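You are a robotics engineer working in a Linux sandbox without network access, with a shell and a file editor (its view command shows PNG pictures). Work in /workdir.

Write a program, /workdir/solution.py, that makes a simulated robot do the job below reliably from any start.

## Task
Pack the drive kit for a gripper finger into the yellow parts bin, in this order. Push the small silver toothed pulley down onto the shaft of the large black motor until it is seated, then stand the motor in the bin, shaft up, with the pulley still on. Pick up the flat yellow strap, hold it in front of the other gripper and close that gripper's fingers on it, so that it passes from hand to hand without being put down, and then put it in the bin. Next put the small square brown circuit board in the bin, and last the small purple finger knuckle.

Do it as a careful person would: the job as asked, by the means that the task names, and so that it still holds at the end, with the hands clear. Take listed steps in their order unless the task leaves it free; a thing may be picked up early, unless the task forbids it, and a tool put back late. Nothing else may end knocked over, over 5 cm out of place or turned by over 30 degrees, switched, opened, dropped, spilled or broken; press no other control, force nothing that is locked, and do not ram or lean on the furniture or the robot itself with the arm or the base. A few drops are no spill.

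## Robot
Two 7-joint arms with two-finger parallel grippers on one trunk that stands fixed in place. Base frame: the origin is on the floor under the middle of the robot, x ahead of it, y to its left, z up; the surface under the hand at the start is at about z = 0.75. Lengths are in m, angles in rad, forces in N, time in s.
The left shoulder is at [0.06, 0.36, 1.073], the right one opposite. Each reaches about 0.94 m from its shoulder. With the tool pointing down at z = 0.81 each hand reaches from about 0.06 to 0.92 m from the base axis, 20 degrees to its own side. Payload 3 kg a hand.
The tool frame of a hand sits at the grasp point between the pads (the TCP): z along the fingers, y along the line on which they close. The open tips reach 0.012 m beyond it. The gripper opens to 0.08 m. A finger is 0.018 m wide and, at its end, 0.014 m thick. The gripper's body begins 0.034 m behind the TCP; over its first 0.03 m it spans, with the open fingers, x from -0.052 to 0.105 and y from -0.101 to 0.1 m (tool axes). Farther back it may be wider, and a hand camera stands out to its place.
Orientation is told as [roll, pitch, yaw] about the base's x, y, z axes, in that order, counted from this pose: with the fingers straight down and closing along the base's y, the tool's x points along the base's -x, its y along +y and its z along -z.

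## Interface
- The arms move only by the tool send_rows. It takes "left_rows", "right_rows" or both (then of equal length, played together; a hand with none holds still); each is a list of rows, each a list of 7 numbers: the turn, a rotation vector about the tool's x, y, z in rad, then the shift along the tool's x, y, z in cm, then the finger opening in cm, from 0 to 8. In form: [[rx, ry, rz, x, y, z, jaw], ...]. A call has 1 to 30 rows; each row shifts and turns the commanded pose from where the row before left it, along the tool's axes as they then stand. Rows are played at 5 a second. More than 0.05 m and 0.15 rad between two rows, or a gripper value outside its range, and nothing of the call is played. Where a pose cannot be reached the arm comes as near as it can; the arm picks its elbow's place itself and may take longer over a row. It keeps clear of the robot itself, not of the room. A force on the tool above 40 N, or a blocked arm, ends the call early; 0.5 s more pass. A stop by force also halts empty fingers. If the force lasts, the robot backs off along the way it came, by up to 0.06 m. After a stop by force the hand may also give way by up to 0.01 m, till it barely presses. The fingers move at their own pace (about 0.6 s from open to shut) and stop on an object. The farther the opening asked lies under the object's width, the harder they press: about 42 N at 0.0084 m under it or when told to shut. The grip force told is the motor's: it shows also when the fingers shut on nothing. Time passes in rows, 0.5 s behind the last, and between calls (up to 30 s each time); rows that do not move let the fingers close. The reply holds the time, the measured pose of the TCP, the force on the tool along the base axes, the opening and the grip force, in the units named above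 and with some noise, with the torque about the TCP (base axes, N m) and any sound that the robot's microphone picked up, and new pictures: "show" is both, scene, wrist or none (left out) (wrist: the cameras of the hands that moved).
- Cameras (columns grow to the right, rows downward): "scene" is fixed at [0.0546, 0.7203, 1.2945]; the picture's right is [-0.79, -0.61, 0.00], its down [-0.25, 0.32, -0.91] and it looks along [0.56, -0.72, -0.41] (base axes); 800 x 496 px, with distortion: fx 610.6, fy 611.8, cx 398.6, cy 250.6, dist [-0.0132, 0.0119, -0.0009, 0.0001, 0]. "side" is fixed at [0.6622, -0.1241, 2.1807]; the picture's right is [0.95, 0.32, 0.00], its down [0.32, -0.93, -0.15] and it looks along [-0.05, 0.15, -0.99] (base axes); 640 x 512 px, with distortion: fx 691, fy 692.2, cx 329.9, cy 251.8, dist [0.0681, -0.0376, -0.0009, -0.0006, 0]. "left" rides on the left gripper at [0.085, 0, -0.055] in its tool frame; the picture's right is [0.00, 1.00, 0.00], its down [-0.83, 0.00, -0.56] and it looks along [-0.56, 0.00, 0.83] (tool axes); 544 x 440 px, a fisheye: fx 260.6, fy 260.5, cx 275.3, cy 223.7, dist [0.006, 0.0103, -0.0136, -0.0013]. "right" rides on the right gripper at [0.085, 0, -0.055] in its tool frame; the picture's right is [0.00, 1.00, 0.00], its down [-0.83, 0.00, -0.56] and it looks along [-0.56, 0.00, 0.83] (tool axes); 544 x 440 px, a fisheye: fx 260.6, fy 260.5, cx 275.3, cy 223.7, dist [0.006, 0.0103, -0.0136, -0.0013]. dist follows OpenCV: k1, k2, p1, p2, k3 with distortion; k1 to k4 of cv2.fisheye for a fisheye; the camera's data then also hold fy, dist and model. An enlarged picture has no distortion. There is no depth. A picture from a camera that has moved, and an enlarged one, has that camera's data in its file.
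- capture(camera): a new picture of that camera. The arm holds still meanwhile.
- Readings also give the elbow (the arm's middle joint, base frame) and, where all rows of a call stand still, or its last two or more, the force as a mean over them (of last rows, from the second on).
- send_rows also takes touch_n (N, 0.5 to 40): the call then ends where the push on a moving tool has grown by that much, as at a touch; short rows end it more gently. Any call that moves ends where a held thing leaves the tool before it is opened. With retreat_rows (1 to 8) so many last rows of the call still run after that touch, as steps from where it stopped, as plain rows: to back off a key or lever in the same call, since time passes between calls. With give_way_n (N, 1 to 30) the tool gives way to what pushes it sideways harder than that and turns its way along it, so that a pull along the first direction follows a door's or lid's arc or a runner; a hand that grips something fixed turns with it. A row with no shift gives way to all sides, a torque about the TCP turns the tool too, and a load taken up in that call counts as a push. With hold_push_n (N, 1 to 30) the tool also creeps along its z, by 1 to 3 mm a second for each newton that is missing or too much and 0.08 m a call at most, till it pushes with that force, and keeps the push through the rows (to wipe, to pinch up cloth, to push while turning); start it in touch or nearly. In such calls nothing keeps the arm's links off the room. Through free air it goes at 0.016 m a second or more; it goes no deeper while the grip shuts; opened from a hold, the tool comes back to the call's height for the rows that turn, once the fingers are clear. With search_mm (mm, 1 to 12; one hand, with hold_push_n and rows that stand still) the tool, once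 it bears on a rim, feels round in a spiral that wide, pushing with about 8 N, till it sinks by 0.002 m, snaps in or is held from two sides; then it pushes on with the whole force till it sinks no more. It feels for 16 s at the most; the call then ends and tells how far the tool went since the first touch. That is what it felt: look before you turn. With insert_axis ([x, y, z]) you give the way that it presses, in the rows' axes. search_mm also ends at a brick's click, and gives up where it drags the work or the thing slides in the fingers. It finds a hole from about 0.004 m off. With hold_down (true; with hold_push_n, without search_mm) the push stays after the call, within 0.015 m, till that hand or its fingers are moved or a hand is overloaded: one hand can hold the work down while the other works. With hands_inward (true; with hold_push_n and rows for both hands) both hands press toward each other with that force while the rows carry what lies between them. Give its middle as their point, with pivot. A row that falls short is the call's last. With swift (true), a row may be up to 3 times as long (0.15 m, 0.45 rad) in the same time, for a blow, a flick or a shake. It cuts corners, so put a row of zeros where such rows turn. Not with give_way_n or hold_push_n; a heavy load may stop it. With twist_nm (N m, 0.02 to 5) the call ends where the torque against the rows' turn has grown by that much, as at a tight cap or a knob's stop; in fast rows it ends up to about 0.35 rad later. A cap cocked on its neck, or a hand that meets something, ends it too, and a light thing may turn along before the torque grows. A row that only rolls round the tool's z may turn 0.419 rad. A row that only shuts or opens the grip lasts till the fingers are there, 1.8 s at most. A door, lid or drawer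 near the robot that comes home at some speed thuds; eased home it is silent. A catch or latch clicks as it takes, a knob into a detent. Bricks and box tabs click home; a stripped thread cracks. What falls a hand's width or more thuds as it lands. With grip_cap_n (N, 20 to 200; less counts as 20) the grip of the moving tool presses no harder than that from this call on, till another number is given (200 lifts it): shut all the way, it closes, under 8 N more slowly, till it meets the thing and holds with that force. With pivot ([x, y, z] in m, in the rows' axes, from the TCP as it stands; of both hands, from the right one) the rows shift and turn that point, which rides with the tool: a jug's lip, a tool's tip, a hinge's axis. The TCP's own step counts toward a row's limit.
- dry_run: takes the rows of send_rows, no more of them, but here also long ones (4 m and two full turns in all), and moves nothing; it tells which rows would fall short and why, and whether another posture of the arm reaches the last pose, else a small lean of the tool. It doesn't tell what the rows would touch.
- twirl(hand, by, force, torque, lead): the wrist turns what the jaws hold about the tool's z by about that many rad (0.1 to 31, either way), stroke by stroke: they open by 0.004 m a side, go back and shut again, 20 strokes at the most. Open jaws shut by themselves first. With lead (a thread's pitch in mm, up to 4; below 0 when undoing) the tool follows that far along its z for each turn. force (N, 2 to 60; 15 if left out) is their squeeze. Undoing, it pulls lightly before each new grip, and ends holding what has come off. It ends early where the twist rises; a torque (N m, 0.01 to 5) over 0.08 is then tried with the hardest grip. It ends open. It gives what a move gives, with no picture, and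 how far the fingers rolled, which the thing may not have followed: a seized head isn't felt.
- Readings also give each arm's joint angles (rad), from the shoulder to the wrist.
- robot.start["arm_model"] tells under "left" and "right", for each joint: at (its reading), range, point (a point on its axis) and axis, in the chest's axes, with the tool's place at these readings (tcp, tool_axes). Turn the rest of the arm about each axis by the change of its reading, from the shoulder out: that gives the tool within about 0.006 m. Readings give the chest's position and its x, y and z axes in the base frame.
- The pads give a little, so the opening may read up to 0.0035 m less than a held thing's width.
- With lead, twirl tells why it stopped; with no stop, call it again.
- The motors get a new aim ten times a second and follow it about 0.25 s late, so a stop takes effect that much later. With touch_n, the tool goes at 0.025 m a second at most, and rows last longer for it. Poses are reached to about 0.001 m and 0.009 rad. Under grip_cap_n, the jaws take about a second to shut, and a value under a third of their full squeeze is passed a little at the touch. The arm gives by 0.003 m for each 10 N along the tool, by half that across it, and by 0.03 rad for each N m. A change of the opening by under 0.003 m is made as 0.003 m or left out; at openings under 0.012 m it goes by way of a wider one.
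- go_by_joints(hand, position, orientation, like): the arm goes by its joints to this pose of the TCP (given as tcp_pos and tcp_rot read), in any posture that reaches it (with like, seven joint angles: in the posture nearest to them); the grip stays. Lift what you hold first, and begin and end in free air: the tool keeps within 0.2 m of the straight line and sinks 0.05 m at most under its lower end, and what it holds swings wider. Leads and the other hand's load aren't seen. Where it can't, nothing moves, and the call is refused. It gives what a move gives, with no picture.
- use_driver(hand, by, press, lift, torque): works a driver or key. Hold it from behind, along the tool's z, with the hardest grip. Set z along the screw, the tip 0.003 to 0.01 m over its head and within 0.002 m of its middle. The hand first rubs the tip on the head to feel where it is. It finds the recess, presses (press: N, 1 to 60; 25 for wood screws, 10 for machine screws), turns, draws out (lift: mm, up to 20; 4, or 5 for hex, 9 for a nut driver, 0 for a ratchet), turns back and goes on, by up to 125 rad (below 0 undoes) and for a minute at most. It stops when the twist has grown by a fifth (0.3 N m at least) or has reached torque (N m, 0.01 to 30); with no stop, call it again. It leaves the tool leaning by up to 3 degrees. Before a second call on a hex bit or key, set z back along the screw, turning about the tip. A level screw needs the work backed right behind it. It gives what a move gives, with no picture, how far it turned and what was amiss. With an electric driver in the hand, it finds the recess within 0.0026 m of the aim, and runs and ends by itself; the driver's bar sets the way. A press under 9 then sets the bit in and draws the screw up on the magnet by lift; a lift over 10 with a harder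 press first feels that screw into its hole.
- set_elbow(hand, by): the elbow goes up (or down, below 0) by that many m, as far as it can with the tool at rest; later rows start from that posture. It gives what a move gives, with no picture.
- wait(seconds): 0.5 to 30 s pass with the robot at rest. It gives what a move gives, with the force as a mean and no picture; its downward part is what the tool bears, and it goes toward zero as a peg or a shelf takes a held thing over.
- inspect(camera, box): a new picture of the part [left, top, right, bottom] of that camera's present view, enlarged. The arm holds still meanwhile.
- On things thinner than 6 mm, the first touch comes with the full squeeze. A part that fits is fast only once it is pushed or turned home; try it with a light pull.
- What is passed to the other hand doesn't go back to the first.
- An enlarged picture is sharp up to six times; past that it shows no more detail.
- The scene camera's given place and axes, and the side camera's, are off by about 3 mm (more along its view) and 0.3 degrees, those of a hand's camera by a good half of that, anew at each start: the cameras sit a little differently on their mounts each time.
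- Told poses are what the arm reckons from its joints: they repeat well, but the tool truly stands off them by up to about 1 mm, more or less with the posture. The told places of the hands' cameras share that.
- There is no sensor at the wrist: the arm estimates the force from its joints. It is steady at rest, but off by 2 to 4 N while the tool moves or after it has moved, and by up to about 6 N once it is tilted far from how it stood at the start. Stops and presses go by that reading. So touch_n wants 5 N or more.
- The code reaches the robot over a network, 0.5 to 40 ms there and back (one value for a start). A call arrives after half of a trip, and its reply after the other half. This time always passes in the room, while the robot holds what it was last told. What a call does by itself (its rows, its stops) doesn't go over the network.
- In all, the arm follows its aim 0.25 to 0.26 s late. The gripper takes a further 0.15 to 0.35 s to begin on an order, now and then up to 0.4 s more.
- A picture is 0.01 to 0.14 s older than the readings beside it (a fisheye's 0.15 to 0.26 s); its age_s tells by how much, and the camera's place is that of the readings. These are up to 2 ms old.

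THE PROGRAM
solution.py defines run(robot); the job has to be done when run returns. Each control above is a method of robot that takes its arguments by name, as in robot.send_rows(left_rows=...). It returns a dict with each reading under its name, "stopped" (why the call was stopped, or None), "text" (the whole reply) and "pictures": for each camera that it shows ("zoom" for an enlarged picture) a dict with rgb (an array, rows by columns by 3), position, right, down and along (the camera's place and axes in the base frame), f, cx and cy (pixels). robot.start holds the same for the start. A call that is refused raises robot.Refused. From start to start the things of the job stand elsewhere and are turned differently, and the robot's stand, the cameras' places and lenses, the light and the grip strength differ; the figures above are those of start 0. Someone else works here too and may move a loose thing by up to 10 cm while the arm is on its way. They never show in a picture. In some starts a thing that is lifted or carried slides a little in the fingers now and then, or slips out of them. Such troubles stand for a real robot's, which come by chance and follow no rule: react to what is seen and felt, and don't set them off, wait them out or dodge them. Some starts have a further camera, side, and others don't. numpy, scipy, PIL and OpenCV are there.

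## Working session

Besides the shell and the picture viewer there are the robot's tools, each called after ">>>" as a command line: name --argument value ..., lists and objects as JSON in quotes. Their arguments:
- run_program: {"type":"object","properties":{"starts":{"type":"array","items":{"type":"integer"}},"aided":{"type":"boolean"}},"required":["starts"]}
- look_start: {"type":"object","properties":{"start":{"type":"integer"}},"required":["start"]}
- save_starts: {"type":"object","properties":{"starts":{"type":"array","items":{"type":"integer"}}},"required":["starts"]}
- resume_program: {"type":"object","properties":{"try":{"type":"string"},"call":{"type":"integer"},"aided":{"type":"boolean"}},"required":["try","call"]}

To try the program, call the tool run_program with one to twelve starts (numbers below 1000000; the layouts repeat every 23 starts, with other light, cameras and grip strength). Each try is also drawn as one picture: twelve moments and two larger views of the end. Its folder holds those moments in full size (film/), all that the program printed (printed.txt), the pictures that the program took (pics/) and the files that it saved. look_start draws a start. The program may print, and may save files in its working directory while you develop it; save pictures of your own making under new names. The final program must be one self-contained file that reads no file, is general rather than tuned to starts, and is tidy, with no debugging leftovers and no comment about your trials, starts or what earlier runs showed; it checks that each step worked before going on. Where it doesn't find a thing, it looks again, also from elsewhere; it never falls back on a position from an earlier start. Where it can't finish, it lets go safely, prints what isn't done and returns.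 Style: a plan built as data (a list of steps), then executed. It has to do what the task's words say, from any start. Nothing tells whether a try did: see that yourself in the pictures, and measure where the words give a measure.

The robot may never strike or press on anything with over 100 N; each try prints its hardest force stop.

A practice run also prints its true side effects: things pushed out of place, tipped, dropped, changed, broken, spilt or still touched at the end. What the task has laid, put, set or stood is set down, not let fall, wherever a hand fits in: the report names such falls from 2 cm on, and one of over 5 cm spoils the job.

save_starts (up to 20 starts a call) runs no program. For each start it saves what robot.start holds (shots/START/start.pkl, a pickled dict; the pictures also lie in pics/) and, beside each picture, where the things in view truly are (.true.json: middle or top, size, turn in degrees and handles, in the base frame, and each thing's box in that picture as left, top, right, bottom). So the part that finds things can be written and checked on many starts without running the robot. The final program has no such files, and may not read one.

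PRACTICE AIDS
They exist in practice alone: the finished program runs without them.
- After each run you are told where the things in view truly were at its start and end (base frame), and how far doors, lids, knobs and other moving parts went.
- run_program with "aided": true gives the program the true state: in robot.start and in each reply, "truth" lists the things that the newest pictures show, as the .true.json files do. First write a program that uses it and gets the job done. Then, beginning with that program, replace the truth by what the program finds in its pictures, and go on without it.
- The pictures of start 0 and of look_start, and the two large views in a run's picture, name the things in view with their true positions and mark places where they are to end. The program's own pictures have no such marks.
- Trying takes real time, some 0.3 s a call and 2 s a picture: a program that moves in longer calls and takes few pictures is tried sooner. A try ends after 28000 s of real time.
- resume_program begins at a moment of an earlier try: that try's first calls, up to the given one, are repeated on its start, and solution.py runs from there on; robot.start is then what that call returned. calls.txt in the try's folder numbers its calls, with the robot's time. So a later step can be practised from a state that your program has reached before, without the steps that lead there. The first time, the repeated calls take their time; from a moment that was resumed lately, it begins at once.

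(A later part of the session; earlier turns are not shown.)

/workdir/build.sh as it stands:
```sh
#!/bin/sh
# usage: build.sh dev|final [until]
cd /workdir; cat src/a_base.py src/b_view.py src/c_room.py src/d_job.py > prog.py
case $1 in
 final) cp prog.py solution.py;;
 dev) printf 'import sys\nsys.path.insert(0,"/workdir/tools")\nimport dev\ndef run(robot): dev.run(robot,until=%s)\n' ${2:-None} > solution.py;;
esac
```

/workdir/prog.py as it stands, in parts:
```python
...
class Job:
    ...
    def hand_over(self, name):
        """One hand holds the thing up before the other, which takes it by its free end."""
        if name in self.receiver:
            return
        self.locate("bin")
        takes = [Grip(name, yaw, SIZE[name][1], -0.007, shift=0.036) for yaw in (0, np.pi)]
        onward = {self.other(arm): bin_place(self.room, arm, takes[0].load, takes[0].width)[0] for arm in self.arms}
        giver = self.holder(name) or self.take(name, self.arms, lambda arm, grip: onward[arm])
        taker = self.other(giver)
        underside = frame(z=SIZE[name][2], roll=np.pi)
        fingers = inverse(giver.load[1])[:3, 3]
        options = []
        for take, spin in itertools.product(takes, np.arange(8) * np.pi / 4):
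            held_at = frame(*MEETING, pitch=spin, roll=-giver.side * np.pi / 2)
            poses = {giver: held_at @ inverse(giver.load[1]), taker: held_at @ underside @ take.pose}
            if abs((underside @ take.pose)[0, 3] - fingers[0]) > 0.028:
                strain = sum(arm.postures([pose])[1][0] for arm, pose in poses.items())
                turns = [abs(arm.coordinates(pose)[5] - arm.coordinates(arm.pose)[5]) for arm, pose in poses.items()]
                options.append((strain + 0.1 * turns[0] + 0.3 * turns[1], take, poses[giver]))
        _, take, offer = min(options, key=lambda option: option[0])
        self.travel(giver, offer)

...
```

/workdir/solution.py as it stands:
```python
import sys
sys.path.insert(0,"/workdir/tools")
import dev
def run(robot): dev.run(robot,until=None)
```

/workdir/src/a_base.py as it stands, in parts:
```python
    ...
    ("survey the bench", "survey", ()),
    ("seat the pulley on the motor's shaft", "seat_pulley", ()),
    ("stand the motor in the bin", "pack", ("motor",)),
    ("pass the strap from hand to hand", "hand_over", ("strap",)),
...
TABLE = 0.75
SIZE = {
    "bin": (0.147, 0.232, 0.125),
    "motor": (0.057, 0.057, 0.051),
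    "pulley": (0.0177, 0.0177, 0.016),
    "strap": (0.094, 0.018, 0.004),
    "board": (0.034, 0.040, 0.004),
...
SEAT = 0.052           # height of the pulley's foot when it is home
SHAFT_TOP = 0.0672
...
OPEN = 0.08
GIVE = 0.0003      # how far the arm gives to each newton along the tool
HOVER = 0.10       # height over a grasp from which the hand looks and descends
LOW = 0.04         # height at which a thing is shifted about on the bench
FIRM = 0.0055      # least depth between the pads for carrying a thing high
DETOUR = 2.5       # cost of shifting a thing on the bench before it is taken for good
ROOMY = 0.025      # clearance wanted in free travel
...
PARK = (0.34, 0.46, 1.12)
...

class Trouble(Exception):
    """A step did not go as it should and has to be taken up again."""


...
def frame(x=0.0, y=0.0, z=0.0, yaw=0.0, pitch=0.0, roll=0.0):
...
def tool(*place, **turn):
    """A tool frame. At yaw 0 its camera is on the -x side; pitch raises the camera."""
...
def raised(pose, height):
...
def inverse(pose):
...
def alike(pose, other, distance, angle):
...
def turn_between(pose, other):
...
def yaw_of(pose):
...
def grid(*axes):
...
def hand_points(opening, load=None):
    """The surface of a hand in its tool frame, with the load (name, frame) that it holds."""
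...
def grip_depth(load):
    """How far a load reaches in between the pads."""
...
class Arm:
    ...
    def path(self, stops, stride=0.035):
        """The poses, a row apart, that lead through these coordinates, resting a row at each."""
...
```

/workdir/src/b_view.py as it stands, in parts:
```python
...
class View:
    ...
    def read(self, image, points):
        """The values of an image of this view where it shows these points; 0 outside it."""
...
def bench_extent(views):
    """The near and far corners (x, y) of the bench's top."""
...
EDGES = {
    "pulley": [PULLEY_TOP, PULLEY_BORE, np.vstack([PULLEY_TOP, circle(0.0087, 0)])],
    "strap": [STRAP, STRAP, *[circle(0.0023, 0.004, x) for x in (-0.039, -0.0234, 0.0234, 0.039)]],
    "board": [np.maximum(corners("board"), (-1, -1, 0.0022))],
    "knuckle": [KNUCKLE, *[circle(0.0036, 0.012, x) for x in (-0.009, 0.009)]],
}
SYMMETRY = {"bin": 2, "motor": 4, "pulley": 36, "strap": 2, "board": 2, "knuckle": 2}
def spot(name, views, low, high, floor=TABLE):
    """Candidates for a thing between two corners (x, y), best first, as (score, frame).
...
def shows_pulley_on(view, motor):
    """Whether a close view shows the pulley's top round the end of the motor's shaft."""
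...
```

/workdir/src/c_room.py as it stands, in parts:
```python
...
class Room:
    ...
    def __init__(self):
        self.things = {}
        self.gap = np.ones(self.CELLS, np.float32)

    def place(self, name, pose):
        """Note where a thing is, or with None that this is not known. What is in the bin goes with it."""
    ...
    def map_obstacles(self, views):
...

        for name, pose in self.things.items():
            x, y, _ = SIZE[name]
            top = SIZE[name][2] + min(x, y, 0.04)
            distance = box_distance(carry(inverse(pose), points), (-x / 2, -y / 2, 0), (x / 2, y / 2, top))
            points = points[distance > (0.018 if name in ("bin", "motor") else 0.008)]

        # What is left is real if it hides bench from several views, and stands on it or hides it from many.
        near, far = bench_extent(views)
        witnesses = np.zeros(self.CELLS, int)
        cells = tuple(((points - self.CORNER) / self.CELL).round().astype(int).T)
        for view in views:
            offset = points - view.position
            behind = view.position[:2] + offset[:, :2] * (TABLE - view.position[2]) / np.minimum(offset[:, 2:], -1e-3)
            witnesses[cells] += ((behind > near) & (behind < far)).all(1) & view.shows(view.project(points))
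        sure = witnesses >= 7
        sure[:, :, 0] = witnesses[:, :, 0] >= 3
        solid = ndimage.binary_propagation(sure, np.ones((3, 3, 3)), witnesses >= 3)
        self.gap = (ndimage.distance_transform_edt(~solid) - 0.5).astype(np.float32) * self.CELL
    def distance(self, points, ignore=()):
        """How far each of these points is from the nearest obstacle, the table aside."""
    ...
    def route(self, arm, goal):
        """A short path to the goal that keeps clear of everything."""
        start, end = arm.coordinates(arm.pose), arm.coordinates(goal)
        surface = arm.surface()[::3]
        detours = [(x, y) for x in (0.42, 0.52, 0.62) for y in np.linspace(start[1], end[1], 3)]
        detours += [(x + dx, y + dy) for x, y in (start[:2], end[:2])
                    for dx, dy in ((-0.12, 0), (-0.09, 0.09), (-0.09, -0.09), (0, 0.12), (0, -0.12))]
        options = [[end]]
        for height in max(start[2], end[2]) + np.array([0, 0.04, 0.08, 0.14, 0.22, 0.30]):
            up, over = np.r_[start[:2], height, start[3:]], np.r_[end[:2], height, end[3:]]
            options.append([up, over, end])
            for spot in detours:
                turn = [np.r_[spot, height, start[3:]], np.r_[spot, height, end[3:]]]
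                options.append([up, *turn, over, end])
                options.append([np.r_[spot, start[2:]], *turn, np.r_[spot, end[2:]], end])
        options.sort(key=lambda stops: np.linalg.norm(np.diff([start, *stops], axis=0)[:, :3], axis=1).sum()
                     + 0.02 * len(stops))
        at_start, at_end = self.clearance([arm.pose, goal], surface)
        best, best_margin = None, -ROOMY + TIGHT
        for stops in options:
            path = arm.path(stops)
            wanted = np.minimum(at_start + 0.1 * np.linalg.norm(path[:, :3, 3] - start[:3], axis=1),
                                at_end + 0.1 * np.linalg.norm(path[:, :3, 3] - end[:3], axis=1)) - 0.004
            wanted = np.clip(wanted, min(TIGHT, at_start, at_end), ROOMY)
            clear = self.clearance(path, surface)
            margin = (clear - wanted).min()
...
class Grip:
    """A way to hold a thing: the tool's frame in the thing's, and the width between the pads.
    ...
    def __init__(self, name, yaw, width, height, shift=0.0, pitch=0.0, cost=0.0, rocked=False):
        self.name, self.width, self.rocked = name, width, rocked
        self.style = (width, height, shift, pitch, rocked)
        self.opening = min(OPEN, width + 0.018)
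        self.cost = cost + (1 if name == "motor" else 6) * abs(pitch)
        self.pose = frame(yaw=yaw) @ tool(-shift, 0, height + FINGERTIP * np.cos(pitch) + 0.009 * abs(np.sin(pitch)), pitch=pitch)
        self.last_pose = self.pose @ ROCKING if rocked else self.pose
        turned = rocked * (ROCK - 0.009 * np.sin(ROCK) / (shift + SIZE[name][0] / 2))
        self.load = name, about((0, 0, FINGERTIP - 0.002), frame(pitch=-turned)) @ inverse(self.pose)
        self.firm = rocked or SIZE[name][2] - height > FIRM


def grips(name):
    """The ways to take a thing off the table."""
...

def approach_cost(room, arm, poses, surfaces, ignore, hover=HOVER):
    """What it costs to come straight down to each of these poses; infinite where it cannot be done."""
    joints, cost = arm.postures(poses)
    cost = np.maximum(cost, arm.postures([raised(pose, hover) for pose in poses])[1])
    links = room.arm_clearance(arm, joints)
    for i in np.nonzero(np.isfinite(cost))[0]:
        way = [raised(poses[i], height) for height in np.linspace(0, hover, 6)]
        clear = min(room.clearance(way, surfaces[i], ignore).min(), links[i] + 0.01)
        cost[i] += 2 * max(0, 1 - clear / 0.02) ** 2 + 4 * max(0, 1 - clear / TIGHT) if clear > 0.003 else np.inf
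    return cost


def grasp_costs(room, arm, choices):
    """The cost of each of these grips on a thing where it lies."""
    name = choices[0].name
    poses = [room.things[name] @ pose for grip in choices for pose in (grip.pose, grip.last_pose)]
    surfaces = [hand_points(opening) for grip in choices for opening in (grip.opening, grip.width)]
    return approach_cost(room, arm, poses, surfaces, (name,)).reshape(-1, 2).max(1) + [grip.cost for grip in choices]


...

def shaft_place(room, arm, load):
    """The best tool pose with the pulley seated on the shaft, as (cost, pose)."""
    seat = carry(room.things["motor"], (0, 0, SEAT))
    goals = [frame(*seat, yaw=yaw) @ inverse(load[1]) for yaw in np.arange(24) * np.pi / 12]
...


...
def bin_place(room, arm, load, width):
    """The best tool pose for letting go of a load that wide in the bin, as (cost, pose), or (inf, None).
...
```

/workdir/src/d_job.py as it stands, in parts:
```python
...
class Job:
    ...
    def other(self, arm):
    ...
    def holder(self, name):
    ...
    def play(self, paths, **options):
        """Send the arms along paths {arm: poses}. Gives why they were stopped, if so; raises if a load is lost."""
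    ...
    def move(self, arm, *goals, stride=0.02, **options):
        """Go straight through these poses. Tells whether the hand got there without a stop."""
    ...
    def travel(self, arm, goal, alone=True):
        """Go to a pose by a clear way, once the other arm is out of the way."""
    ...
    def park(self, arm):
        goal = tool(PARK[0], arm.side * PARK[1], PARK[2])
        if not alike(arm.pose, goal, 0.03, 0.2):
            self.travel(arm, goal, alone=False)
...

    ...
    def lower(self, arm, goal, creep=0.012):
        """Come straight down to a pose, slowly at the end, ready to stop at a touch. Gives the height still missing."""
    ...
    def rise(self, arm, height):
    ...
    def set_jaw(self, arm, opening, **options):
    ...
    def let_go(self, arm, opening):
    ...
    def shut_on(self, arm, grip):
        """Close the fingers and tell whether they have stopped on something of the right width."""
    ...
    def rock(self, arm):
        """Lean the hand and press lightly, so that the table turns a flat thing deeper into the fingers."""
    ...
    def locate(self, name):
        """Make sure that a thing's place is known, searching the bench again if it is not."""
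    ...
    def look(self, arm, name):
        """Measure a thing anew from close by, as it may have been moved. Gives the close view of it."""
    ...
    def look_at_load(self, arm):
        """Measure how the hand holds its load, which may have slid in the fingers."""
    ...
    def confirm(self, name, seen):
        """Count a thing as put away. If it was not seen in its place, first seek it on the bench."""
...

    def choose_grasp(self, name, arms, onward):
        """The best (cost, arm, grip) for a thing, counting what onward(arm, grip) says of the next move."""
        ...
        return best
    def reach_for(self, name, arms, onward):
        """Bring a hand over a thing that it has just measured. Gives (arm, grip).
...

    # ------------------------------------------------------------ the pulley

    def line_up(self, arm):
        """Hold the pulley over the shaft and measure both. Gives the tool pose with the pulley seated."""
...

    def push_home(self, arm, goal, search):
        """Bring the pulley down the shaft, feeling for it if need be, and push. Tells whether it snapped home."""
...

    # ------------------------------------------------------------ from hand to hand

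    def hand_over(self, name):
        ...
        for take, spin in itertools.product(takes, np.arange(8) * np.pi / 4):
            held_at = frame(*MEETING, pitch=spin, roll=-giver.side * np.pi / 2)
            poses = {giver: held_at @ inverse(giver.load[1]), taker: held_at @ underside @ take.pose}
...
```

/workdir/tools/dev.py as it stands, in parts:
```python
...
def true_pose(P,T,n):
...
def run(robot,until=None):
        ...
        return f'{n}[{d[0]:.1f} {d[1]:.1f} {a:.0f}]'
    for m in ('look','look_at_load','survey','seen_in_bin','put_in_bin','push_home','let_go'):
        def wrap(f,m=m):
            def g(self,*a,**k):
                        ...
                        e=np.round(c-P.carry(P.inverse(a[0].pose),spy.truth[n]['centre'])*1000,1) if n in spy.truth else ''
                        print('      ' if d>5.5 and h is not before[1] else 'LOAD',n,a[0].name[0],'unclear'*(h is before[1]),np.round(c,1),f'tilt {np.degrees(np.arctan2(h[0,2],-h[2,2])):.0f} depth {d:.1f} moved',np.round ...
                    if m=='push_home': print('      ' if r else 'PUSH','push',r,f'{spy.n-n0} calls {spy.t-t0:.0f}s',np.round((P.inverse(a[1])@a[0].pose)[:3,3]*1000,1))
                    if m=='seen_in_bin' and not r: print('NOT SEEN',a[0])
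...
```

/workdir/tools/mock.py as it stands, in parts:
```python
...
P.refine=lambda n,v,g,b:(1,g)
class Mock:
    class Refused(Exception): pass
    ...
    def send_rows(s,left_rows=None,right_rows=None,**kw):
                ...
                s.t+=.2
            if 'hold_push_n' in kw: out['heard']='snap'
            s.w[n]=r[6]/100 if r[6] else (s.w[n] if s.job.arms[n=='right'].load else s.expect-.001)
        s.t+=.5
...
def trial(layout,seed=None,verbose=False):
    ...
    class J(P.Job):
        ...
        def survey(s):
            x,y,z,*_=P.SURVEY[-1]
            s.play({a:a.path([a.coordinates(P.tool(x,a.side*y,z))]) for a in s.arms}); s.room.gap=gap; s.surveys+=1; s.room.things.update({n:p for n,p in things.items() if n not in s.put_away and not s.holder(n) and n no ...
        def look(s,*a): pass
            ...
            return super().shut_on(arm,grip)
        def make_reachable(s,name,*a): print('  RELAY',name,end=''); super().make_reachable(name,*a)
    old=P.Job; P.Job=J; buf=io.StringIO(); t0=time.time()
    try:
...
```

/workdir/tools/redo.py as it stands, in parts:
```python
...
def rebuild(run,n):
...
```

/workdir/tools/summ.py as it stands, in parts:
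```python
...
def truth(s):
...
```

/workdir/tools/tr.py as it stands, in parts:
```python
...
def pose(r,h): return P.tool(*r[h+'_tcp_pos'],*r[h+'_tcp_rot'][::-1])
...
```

View /workdir/v/a.png

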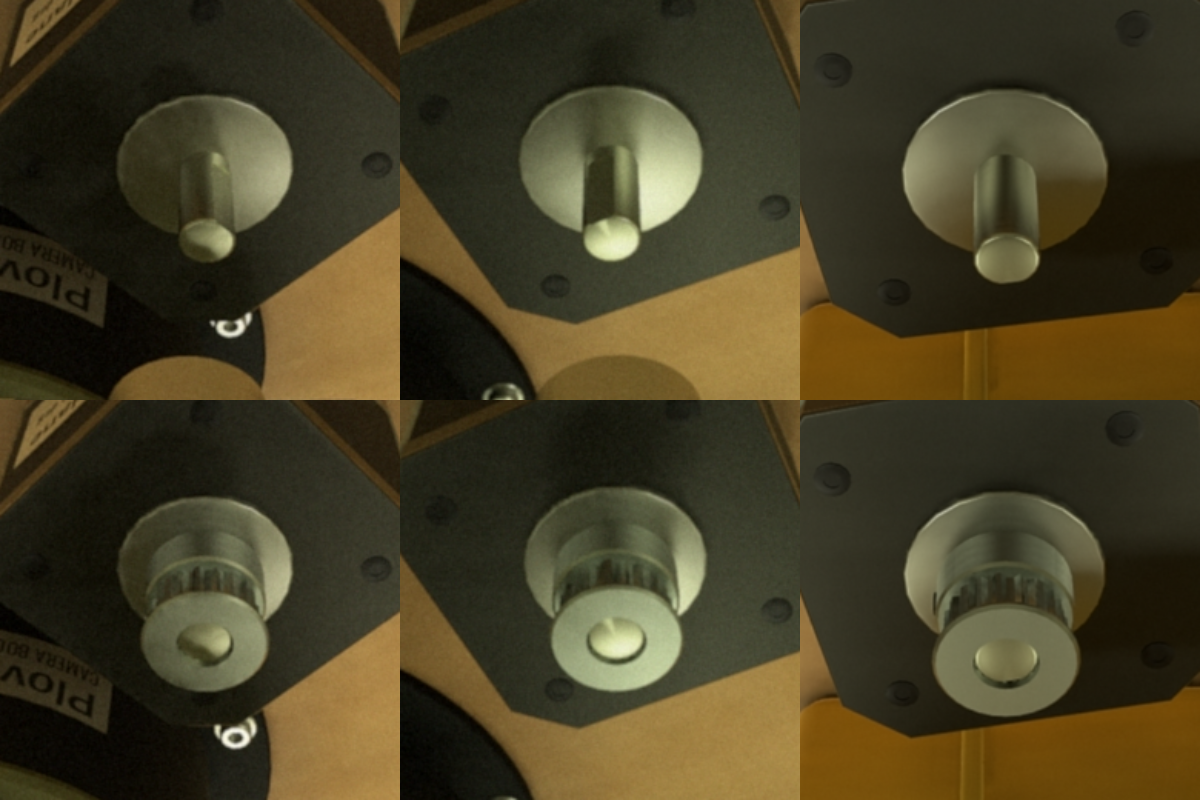

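```bash
cd /workdir && cp -r src v/src_ctx5a && python - <<'E'
import re
def sub(path,old,new,count=1):
    s=open(path).read(); assert s.count(old)>=1,(path,old[:60]); open(path,'w').write(s.replace(old,new,count))
def between(path,start,end,new):
    s=open(path).read(); i=s.index(start); j=s.index(end,i); open(path,'w').write(s[:i]+new+s[j:])
A,B,C,D=['src/'+n for n in('a_base.py','b_view.py','c_room.py','d_job.py')]
sub(A,'''    ("seat the pulley on the motor's shaft", "seat_pulley", ()),
''','''    ("slide the pulley onto the motor's shaft", "slide_pulley_on", ()),
    ("press the pulley home", "press_pulley", ()),
''')
sub(A,"GIVE = 0.0003      # how far the arm gives to each newton along the tool\n","")
sub(A,"FIRM = 0.0055      # least depth between the pads for carrying a thing high\n","SHALLOW = 0.003    # a thing that lies less deep between the pads is gripped anew\n")
sub(C,"        self.firm = rocked or SIZE[name][2] - height > FIRM\n","        self.firm = rocked or SIZE[name][2] - height > 2 * SHALLOW\n")
sub(C,'''def approach_cost(''','''# The ways to set the shut fingertips, or in a leaning hand their lower edge, on top of the pulley on its shaft.
PRESSES = [Grip("motor", yaw, 0.0, SEAT + SIZE["pulley"][2], 0.0063 * np.sign(pitch), pitch, 5 * abs(pitch))
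           for yaw in np.arange(24) * np.pi / 12 for pitch in np.radians([0, 12, -12])]


def approach_cost(''')
between(C,"def grasp_costs(","def shaft_place(",'''def best_grasp(room, arms, place, choices, onward):
    """The best (cost, arm, grip) for a thing at this place, or (inf, None, None).

    onward(arm, grip) tells the cost of the next move. Without it the thing is only to be shifted.
    """
    poses = [place @ pose for grip in choices for pose in (grip.pose, grip.last_pose)]
    surfaces = [hand_points(opening) for grip in choices for opening in (grip.opening, grip.width)]
    options = []
    for arm in arms:
        costs = approach_cost(room, arm, poses, surfaces, (choices[0].name,)).reshape(-1, 2).max(1)
        for cost, grip in zip(costs, choices):
            ready = alike(arm.pose, raised(place @ grip.pose, HOVER), 0.012, 0.15)
            options.append((cost + grip.cost + 0.4 * (not ready) + 4 * (bool(onward) and not grip.firm), arm, grip))
    best = np.inf, None, None
    for cost, arm, grip in sorted(options, key=lambda option: option[0]):
        if cost + 0.3 < best[0] and cost + (onward(arm, grip) if onward else 0) < best[0]:
            best = cost + (onward(arm, grip) if onward else 0), arm, grip
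    return best


def remembered(onward):
    """The same costs of the next move, worked out only once for grips that differ by their yaw alone."""
    known = {}

    def cost(arm, grip):
        if (arm, grip.style) not in known:
            known[arm, grip.style] = onward(arm, grip)
        return known[arm, grip.style]

    return onward and cost


def free_spots(room, name):
    """The roomiest frames on the table before the robot for putting a thing down, each as (cost, frame)."""
    spots = grid(room.near_edge + np.arange(0.1, 0.35, 0.06), np.arange(-0.3, 0.31, 0.06), [TABLE]).reshape(-1, 3)
    space = room.distance(spots + (0, 0, 0.01), (name,)) - max(SIZE[name]) / 2
    costs = np.where(space > 0.02, abs(spots[:, 1]) + 10 * np.maximum(0, 0.08 - space), np.inf)
    return [(costs[i], frame(*spots[i], yaw=yaw)) for i in np.argsort(costs)[:20] if np.isfinite(costs[i])
            for yaw in np.arange(0, 2 * np.pi / SYMMETRY[name] - 1e-6, np.pi / 4)]


def handy_spots(room, arms, name, onward):
    """The free spots, each with the cost of taking the thing from there and going on with it."""
    choices = [grip for grip in grips(name) if grip.cost < 0.4]
    return [(0.3 * cost + best_grasp(room, arms, spot, choices, onward)[0], spot) for cost, spot in free_spots(room, name)]


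''')
sub(C,'''        self.gap = np.ones(self.CELLS, np.float32)
''','''        self.gap = np.ones(self.CELLS, np.float32)
        self.near_edge = None
''')
sub(C,'''        near, far = bench_extent(views)
''','''        near, far = bench_extent(views)
        self.near_edge = near[0]
''')
between(D,"    def choose_grasp(","    # ------------------------------------------------------------ the pulley",'''    def reach_for(self, choices, arms, onward=None):
        """Bring a hand over a thing that it has just measured. Gives the arm and the best of these grips.

        Where no hand can both take the thing and go on well with it, it is first shifted to a better spot.
        """
        name = choices[0].name
        self.locate(name)
        looked, shifts, costs = None, 0, remembered(onward)
        for _ in range(7):
            cost, arm, grip = best_grasp(self.room, arms, self.room.things[name], choices, costs)
            if onward and shifts < 2 and (arm is None or cost > DETOUR and not looked and not shifts):
                if self.make_reachable(name, arms, costs, cost - DETOUR):
                    looked, shifts, costs = None, shifts + 1, remembered(onward)
                    continue
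            if arm is None:
                self.room.place(name, None)
                break
            hover = raised(self.room.things[name] @ grip.pose, HOVER)
            if looked is arm and alike(arm.pose, hover, 0.025, 0.3):
                return arm, grip
            self.travel(arm, hover)
            self.look(arm, name)
            looked = arm
        raise Trouble(f"found no way to get at the {name}")

    def make_reachable(self, name, arms, onward, limit):
        """Shift a thing to a spot where it costs less than the limit. Tells whether anything was shifted.

        If the pulley is of no use anywhere, the motor is what stands badly.
        """
        movable = best_grasp(self.room, arms, self.room.things[name], grips(name), None)[1]
        spots = [(cost, spot) for cost, spot in handy_spots(self.room, arms, name, onward) if cost < limit] if movable else []
        if not spots and name == "pulley" and limit == np.inf:
            name, spots = "motor", free_spots(self.room, "motor")
        if spots:
            self.set_down(self.take(name, arms), spots)
        return bool(spots)

    def take(self, name, arms, onward=None, regrips=2):
        """Pick a thing off the table with one of these arms, and give that arm.

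        onward(arm, grip) tells the cost of the next move. Without it the thing is only to be shifted:
        it stays low, and any grip will do.
        """
        arm, grip = self.reach_for(grips(name), arms, onward)
        place = self.room.things[name]
        self.set_jaw(arm, grip.opening)
        missing = self.lower(arm, place @ grip.pose)
        if missing > 0.003 or not self.shut_on(arm, grip):
            self.rise(arm, HOVER - missing)
            raise Trouble(f"the fingers missed the {name}")
        del self.room.things[name]
        if grip.rocked:
            self.rock(arm)
        self.rise(arm, LOW)
        if name in EDGES:
            self.look_at_load(arm)
        if onward and regrips and grip.firm and grip_depth(arm.load) < SHALLOW:
            self.set_down(arm, [(0, place)])
            return self.take(name, arms, onward, regrips - 1)
        return arm

    def set_down(self, arm, spots):
        """Put what the hand holds on the table, at the best of these spots (cost, frame)."""
        name, held = arm.load
        opening = min(OPEN, arm.width + 0.016)
        turns = np.arange(0, 2 * np.pi - 1e-6, 2 * np.pi / min(SYMMETRY[name], 4))
        spots = [(cost, spot @ frame(yaw=yaw)) for cost, spot in spots for yaw in turns]
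        goals = [spot @ inverse(held) for _, spot in spots]
        costs = approach_cost(self.room, arm, goals, [hand_points(opening, arm.load)] * len(goals), ())
        costs += [cost + 0.1 * turn_between(arm.pose, goal) for (cost, _), goal in zip(spots, goals)]
        best = costs.argmin()
        if not np.isfinite(costs[best]):
            raise Trouble(f"found no place to put the {name} down")
        self.travel(arm, raised(goals[best], LOW))
        self.lower(arm, raised(goals[best], -0.001))
        self.let_go(arm, opening)
        self.room.things[name] = spots[best][1]
        self.rise(arm, HOVER)

    def empty_hands(self):
        for arm in self.arms:
            if arm.load:
                self.set_down(arm, free_spots(self.room, arm.load[0]))

''')
between(D,"    def push_home(","    # ------------------------------------------------------------ from hand to hand",'''    def push_down(self, arm, force, **options):
        self.play({arm: [arm.pose] * 10}, hold_push_n=force, insert_axis=(-arm.pose[2, :3]).tolist(), **options)

    def thread(self, arm, goal, search):
        """Lower the pulley over the shaft, feeling for it that many mm around if need be. Tells whether it went on."""
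        def on_shaft():
            return arm.pose[2, 3] - goal[2, 3] < (SHAFT_TOP - SEAT) / 2

        self.lower(arm, goal, creep=0.02)
        if not on_shaft():
            self.push_down(arm, 12, search_mm=search)
        return on_shaft()

    def slide_pulley_on(self):
        """Put the pulley on the motor's shaft and see that it stays there."""
        self.locate("motor")
        if "pulley" in self.put_away:
            return
        arm = self.holder("pulley") or self.take("pulley", self.arms, lambda arm, grip: shaft_place(self.room, arm, grip.load)[0])
        for search in (2, 3):
            if self.thread(arm, self.line_up(arm), search):
                break
            self.rise(arm, 0.035)
        else:
            raise Trouble("the pulley did not find the shaft")
        self.let_go(arm, 0.034)
        self.put_away.add("pulley")
        self.rise(arm, HOVER)
        self.confirm("pulley", shows_pulley_on(self.look(arm, "motor"), self.room.things["motor"]))

    def press_pulley(self):
        """Press on the pulley with the shut fingertips, harder and harder, until it is heard to snap home."""
        if self.snapped:
            return
        arm, press = self.reach_for(PRESSES, self.arms)
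        self.set_jaw(arm, 0.0)
        if self.lower(arm, self.room.things["motor"] @ press.pose) < 0.005:
            self.push_down(arm, 30)
            for stride in (0.001, 0.003):
                if not self.snapped:
                    self.move(arm, raised(arm.pose, -0.02), stride=stride)
        self.rise(arm, HOVER)
        self.set_jaw(arm, OPEN)
        if not self.snapped:
            raise Trouble("the pulley did not snap home")

''')
s=open('tools/dev.py').read()
s=s.replace("'push_home','let_go')","'thread','let_go','make_reachable')").replace("if m=='push_home': print('      ' if r else 'PUSH','push',r,","if m=='make_reachable': print('SHIFT',a[0],r,round(float(a[3]),1))\n                    if m=='thread': print('      ' if r else 'THREAD','thread',r,").replace("if d>5.5 and","if d>3 and")
open('tools/dev.py','w').write(s)
s=open('tools/mock.py').read()
s=s.replace("s.room.gap=gap; s.surveys+=1;","s.room.gap=gap; s.room.near_edge=NEAR+shift[0]; s.surveys+=1;").replace("if 'hold_push_n' in kw:","if kw.get('hold_push_n')==30:").replace("class Mock:","NEAR=.36\nclass Mock:")
s=s.replace("def make_reachable(s,name,*a): print('  RELAY',name,end=''); super().make_reachable(name,*a)","def make_reachable(s,name,*a):\n            r=super().make_reachable(name,*a); print('  RELAY' if r else '  stay',name,round(float(a[2])+P.DETOUR,1),np.round(s.room.things[name][:2,3],2) if r else '',end=''); return r")
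s=s.replace("(s.w[n] if s.job.arms[n=='right'].load else s.expect-.001)","(s.w[n] if s.job.arms[n=='right'].load else s.expect-.001)").replace("if 'survey'","if 'survey'")
open('tools/mock.py','w').write(s)
E
./build.sh dev; python - <<'E'
import sys; sys.path.insert(0,'/workdir/tools')
from redo import *
for run in ('019_start18','019_start68','019_start49','019_start5'):
    j,log,V=rebuild(run,103); print(run,P.bench_extent(V),log[0]['truth'].keys())
j,log,V=rebuild('019_start18',100)
r=j.room; r.things['strap']=dev.true_pose(P,log[0]['truth'],'strap'); r.things['motor']=[e for e in log if e['tag']=='look strap'][0]['things']['motor']
g=P.Grip('strap',0,.018,-.007,shift=.036)
on={j.other(a):P.bin_place(r,a,g.load,g.width)[0] for a in j.arms}; f=lambda a,g:on[a]
c=P.best_grasp(r,j.arms,r.things['strap'],P.grips('strap'),f); print(c[0],c[1].name,c[2].style)
t=time.time(); S=P.handy_spots(r,j.arms,'strap',f); print(time.time()-t)
for c,s in sorted(S,key=lambda x:x[0])[:6]: print(round(c,2),s[:2,3],np.degrees(P.yaw_of(s)))
E
```

```text
019_start18 (array([ 0.39, -1.19]), array([1.34, 0.57])) dict_keys(['shaft', 'motor', 'strap', 'bin', 'board', 'knuckle'])
019_start68 (array([ 0.39, -1.19]), array([1.34, 0.67])) dict_keys(['shaft', 'motor', 'strap', 'bin', 'board', 'knuckle'])
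019_start49 (array([ 0.44, -1.19]), array([1.38, 0.57])) dict_keys(['shaft', 'motor', 'strap', 'bin', 'board', 'knuckle'])
019_start5 (array([ 0.44, -1.19]), array([1.38, 0.67])) dict_keys(['shaft', 'motor', 'strap', 'bin', 'board', 'knuckle'])
6.7606996634618275 right (0.018, 0, 0.034, 0.0, True)
9.696483612060547
1.24 [0.49 0.18] 45.00000000000001
1.26 [ 0.49 -0.24] 0.0
1.26 [ 0.49 -0.24] 135.0
1.26 [0.55 0.24] 45.00000000000001
1.26 [ 0.49 -0.24] 45.00000000000001
1.28 [0.55 0.3 ] 0.0
```

```bash
cd /workdir && cat > tools/ed.py <<'E'
def sub(path,old,new,count=1):
    s=open(path).read(); assert s.count(old)>=1,(path,old[:60]); open(path,'w').write(s.replace(old,new,count))
def between(path,start,end,new):
    s=open(path).read(); i=s.index(start); j=s.index(end,i); open(path,'w').write(s[:i]+new+s[j:])
A,B,C,D=['/workdir/src/'+n for n in('a_base.py','b_view.py','c_room.py','d_job.py')]
E
python - <<'E'
import sys; sys.path.insert(0,'tools')
from ed import *
between(A,"PARK = ","\n\nclass Trouble",'''PARK = (0.34, 0.46, 1.12)             # (x, |y|, z) of an idle hand
HOLD = (0.11, 0.20, 1.05)             # the same for one with a load, x counted from the bench's edge
MEETING = (0.11, 0, 1.02)             # where a thing passes from hand to hand, x counted likewise
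''')
sub(D,'''        goal = tool(PARK[0], arm.side * PARK[1], PARK[2])
''','''        x, y, z = np.add(HOLD, (self.room.near_edge, 0, 0)) if arm.load else PARK
        goal = tool(x, arm.side * y, z)
''')
sub(D,"held_at = frame(*MEETING, pitch=spin, roll=-giver.side * np.pi / 2)","held_at = frame(self.room.near_edge) @ frame(*MEETING, pitch=spin, roll=-giver.side * np.pi / 2)")
sub(C,'''        """A short path to the goal that keeps clear of everything."""''','''        """A short path to the goal that keeps clear of everything and, if it can, keeps a load over the bench."""''')
sub(C,'''        options.sort(key=lambda stops: np.linalg.norm(np.diff([start, *stops], axis=0)[:, :3], axis=1).sum()
                     + 0.02 * len(stops))
''','''        edge = min(start[0], end[0], self.near_edge + 0.05) if arm.load else -np.inf
        options.sort(key=lambda stops: np.linalg.norm(np.diff([start, *stops], axis=0)[:, :3], axis=1).sum()
                     + 0.02 * len(stops) + (min(stop[0] for stop in stops) < edge))
''')
sub('tools/mock.py','NEAR=.36','NEAR=.39')
E
./build.sh dev; python - <<'E'
import sys; sys.path.insert(0,'/workdir/tools')
from summ import truth
for l in (18,22,3,5): print(l,truth(l)['camera head']['centre'])
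E
(OMP_NUM_THREADS=1 timeout 560 python tools/mock.py -1 18 5 8 0 3 6 22 > v/m1.txt 2>&1 &  OMP_NUM_THREADS=1 timeout 560 python tools/mock.py -1 4 2 21 1 7 9 10 > v/m2.txt 2>&1; wait); cat v/m1.txt v/m2.txt
```

```text
18 [0.793, -0.313, 1.034]
22 [0.793, -0.213, 1.034]
3 [0.843, -0.313, 1.034]
5 [0.843, -0.214, 1.034]
18  297s cpu 70s mo l (-24,-12) f-3; RELAY strap 7.3 [ 0.49 -0.18] reset right st r (9,-65) f17; [board clear 10 pitch 0 weak] RELAY board 7.5 [ 0.49 -0.18] bo r (33,-57) f22; kn l (24,-64) f27; reset left
5  289s cpu 81s [pulley clear 6 pitch 0] [motor clear 8 pitch 16] mo l (-33,-12) f-3; reset left [strap clear 27 pitch 0 weak] RELAY strap 7.1 [ 0.54 -0.06] reset right st l (9,-65) f17; [board clear 28 pitch 0 weak] RELAY board 7.2 [ 0.54 -0.06] bo l (37,-62) f20; kn l (28,-60) f24;
8  243s cpu 35s [motor clear 27 pitch 16] mo r (15,-16) f-3; reset right reset left st l (-15,-65) f19; stay board 5.0 bo r (-38,-57) f24; kn r (-34,-64) f24; reset right
0  259s cpu 71s reset right [motor clear 30 pitch 16] mo l (-33,-12) f-3; reset left st l (9,-65) f17; [board clear 5 pitch 0 weak] RELAY board inf [0.54 0. ] reset right bo l (37,-62) f20; stay knuckle 2.7 [knuckle clear 19 pitch -12] kn l (29,-64) f23;
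3  330s cpu 84s [motor clear 23 pitch -15] RELAY motor inf [ 0.54 -0.12] mo l (-24,-12) f-3; reset left st l (12,-61) f18; [board clear 28 pitch 0 weak] RELAY board 8.6 [ 0.54 -0.12] bo l (33,-57) f22; reset left [knuckle clear 11 pitch 24] RELAY knuckle 4.1 [ 0.6 -0.12] kn l (34,-53) f22; reset left
6  274s cpu 64s [motor clear 62 pitch 16] mo l (-33,-12) f-3; stay strap 4.0 reset left st l (5,-60) f24; [board clear 12 pitch 0 weak] RELAY board 7.5 [ 0.54 -0.06] bo r (24,-53) f25; kn l (31,-64) f24; reset left
22  268s cpu 47s reset right mo l (-14,-12) f-3; [strap clear 19 pitch 0 weak] RELAY strap 7.6 [ 0.49 -0.06] reset left st l (15,-61) f18; bo l (40,-57) f23; kn l (42,-53) f22; reset left
4  265s cpu 52s mo l (-24,-12) f-3; reset left reset right st l (9,-65) f17; RELAY board 4.4 [ 0.49 -0.06] reset right bo l (37,-62) f20; kn l (28,-60) f24; reset left
2  234s cpu 53s stay pulley 2.7 [pulley clear 6 pitch 12] mo r (24,-12) f-3; stay strap 2.5 reset right reset left st l (-9,-61) f18; bo l (-31,-57) f23; kn l (-31,-64) f24;
21  237s cpu 41s [motor clear 19 pitch 16] mo l (-33,-12) f-3; st l (0,-65) f17; bo l (37,-62) f20; kn l (38,-62) f25; reset left
1  245s cpu 67s mo l (-24,-12) f-3; st l (9,-65) f17; [board clear 49 pitch 0 weak] RELAY board 8.3 [0.54 0. ] bo l (37,-62) f20; [knuckle clear 18 pitch 12] kn l (25,-60) f22;
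7  241s cpu 36s mo l (-24,-12) f-3; reset left st l (9,-65) f17; bo l (33,-57) f22; kn l (33,-57) f22;
9  277s cpu 61s mo l (-24,-12) f-3; st l (9,-65) f17; RELAY board inf [ 0.54 -0.12] bo l (37,-62) f20; kn l (33,-57) f22; reset left
10  250s cpu 66s mo r (-14,-12) f-3; [strap clear 34 pitch 0 weak] RELAY strap 5.2 [ 0.67 -0.18] st l (15,-61) f18; stay board 2.7 bo l (40,-57) f23; stay knuckle 3.0 [knuckle clear 10 pitch -12] kn l (45,-53) f21; reset left
```

```bash
cd /workdir && python - <<'E'
import sys; sys.path.insert(0,'tools')
from ed import *
sub(D,'''        giver = self.holder(name) or self.take(name, self.arms, lambda arm, grip: onward[arm])
        taker = self.other(giver)
''','''        giver = self.holder(name)
        if not giver:
            self.locate(name)
            giver = min(self.arms, key=lambda arm: onward[arm] + best_grasp(self.room, [arm], self.room.things[name], grips(name), None)[0])
            self.take(name, [giver], lambda arm, grip: 0.0)
        taker = self.other(giver)
''')
E
./build.sh dev; (OMP_NUM_THREADS=1 timeout 560 python tools/mock.py -1 18 22 11 12 13 14 15 > v/m1.txt 2>&1 &  OMP_NUM_THREADS=1 timeout 560 python tools/mock.py -1 10 6 16 17 19 20 > v/m2.txt 2>&1; wait); cat v/m1.txt v/m2.txt
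```

```text
18  281s cpu 67s mo l (-24,-12) f-3; [strap clear 13 pitch 0 weak] RELAY strap 6.5 [ 0.49 -0.18] st r (9,-65) f17; [board clear 10 pitch 0 weak] RELAY board 7.5 [ 0.49 -0.18] bo r (33,-57) f22; kn l (24,-64) f27;
22  265s cpu 50s reset right mo l (-14,-12) f-3; reset left [strap clear 19 pitch 0 weak] RELAY strap 6.2 [ 0.49 -0.06] st l (15,-61) f18; bo l (40,-57) f23; kn l (42,-53) f22; reset left
11  247s cpu 45s [motor clear 30 pitch 8] mo l (30,-12) f-3; reset right reset left st l (-6,-65) f17; bo l (-37,-62) f20; [knuckle clear 6 pitch 0] kn l (-43,-67) f19;
12  219s cpu 33s mo l (-24,-12) f-3; st l (9,-65) f17; bo l (37,-62) f20; [knuckle clear 14 pitch -12] kn l (35,-64) f23; reset left
13  274s cpu 80s mo l (24,-12) f-3; reset right st l (-9,-65) f17; reset left RELAY board 8.5 [ 0.49 -0.06] bo l (-33,-57) f22; kn l (-34,-57) f22; reset left
14  288s cpu 69s [motor clear 20 pitch -15] RELAY motor inf [ 0.72 -0.06] [motor clear 41 pitch 8] mo l (-33,-12) f-3; reset left st l (9,-65) f17; bo l (37,-62) f20; stay knuckle 3.5 reset left [knuckle clear 16 pitch -12]put the knuckle in the bin: the right hand cannot bring the knuckle into the bin put the knuckle in the bin: the right hand cannot bring the knuckle into the bin kn l (43,-67) f19;
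15  255s cpu 48s RELAY pulley inf [ 0.63 -0.15] [pulley clear 11 pitch -12] mo r (-24,-12) f-3; reset left reset right st r (9,-65) f17; bo r (33,-57) f22; kn l (28,-64) f24; reset left
10  250s cpu 62s mo r (-14,-12) f-3; [strap clear 34 pitch 0 weak] RELAY strap 3.7 [ 0.67 -0.18] st l (15,-61) f18; stay board 2.7 bo l (40,-57) f23; stay knuckle 3.0 [knuckle clear 10 pitch -12] kn l (45,-53) f21; reset left
6  274s cpu 63s [motor clear 62 pitch 16] mo l (-33,-12) f-3; reset left st l (5,-60) f24; [board clear 12 pitch 0 weak] RELAY board 7.5 [ 0.54 -0.06] bo r (24,-53) f25; kn l (31,-64) f24; reset left
16  226s cpu 38s mo r (-24,-12) f-3; st l (9,-65) f17; bo l (33,-57) f22; kn l (31,-64) f24; reset left
17  263s cpu 42s RELAY pulley inf [ 0.63 -0.05] [pulley clear 13 pitch -12] mo r (-24,-12) f-3; st r (9,-65) f17; bo l (33,-57) f22; kn l (31,-64) f24;
19  280s cpu 71s [motor clear 166 pitch 8] mo l (-33,-12) f-3; reset left st l (9,-65) f17; reset left RELAY board 8.3 [ 0.59 -0.12] bo l (37,-62) f20; kn l (40,-67) f19; reset left
20  230s cpu 41s mo l (-24,-12) f-3; reset left st l (9,-65) f17; bo l (37,-62) f20; kn l (31,-60) f24;
```

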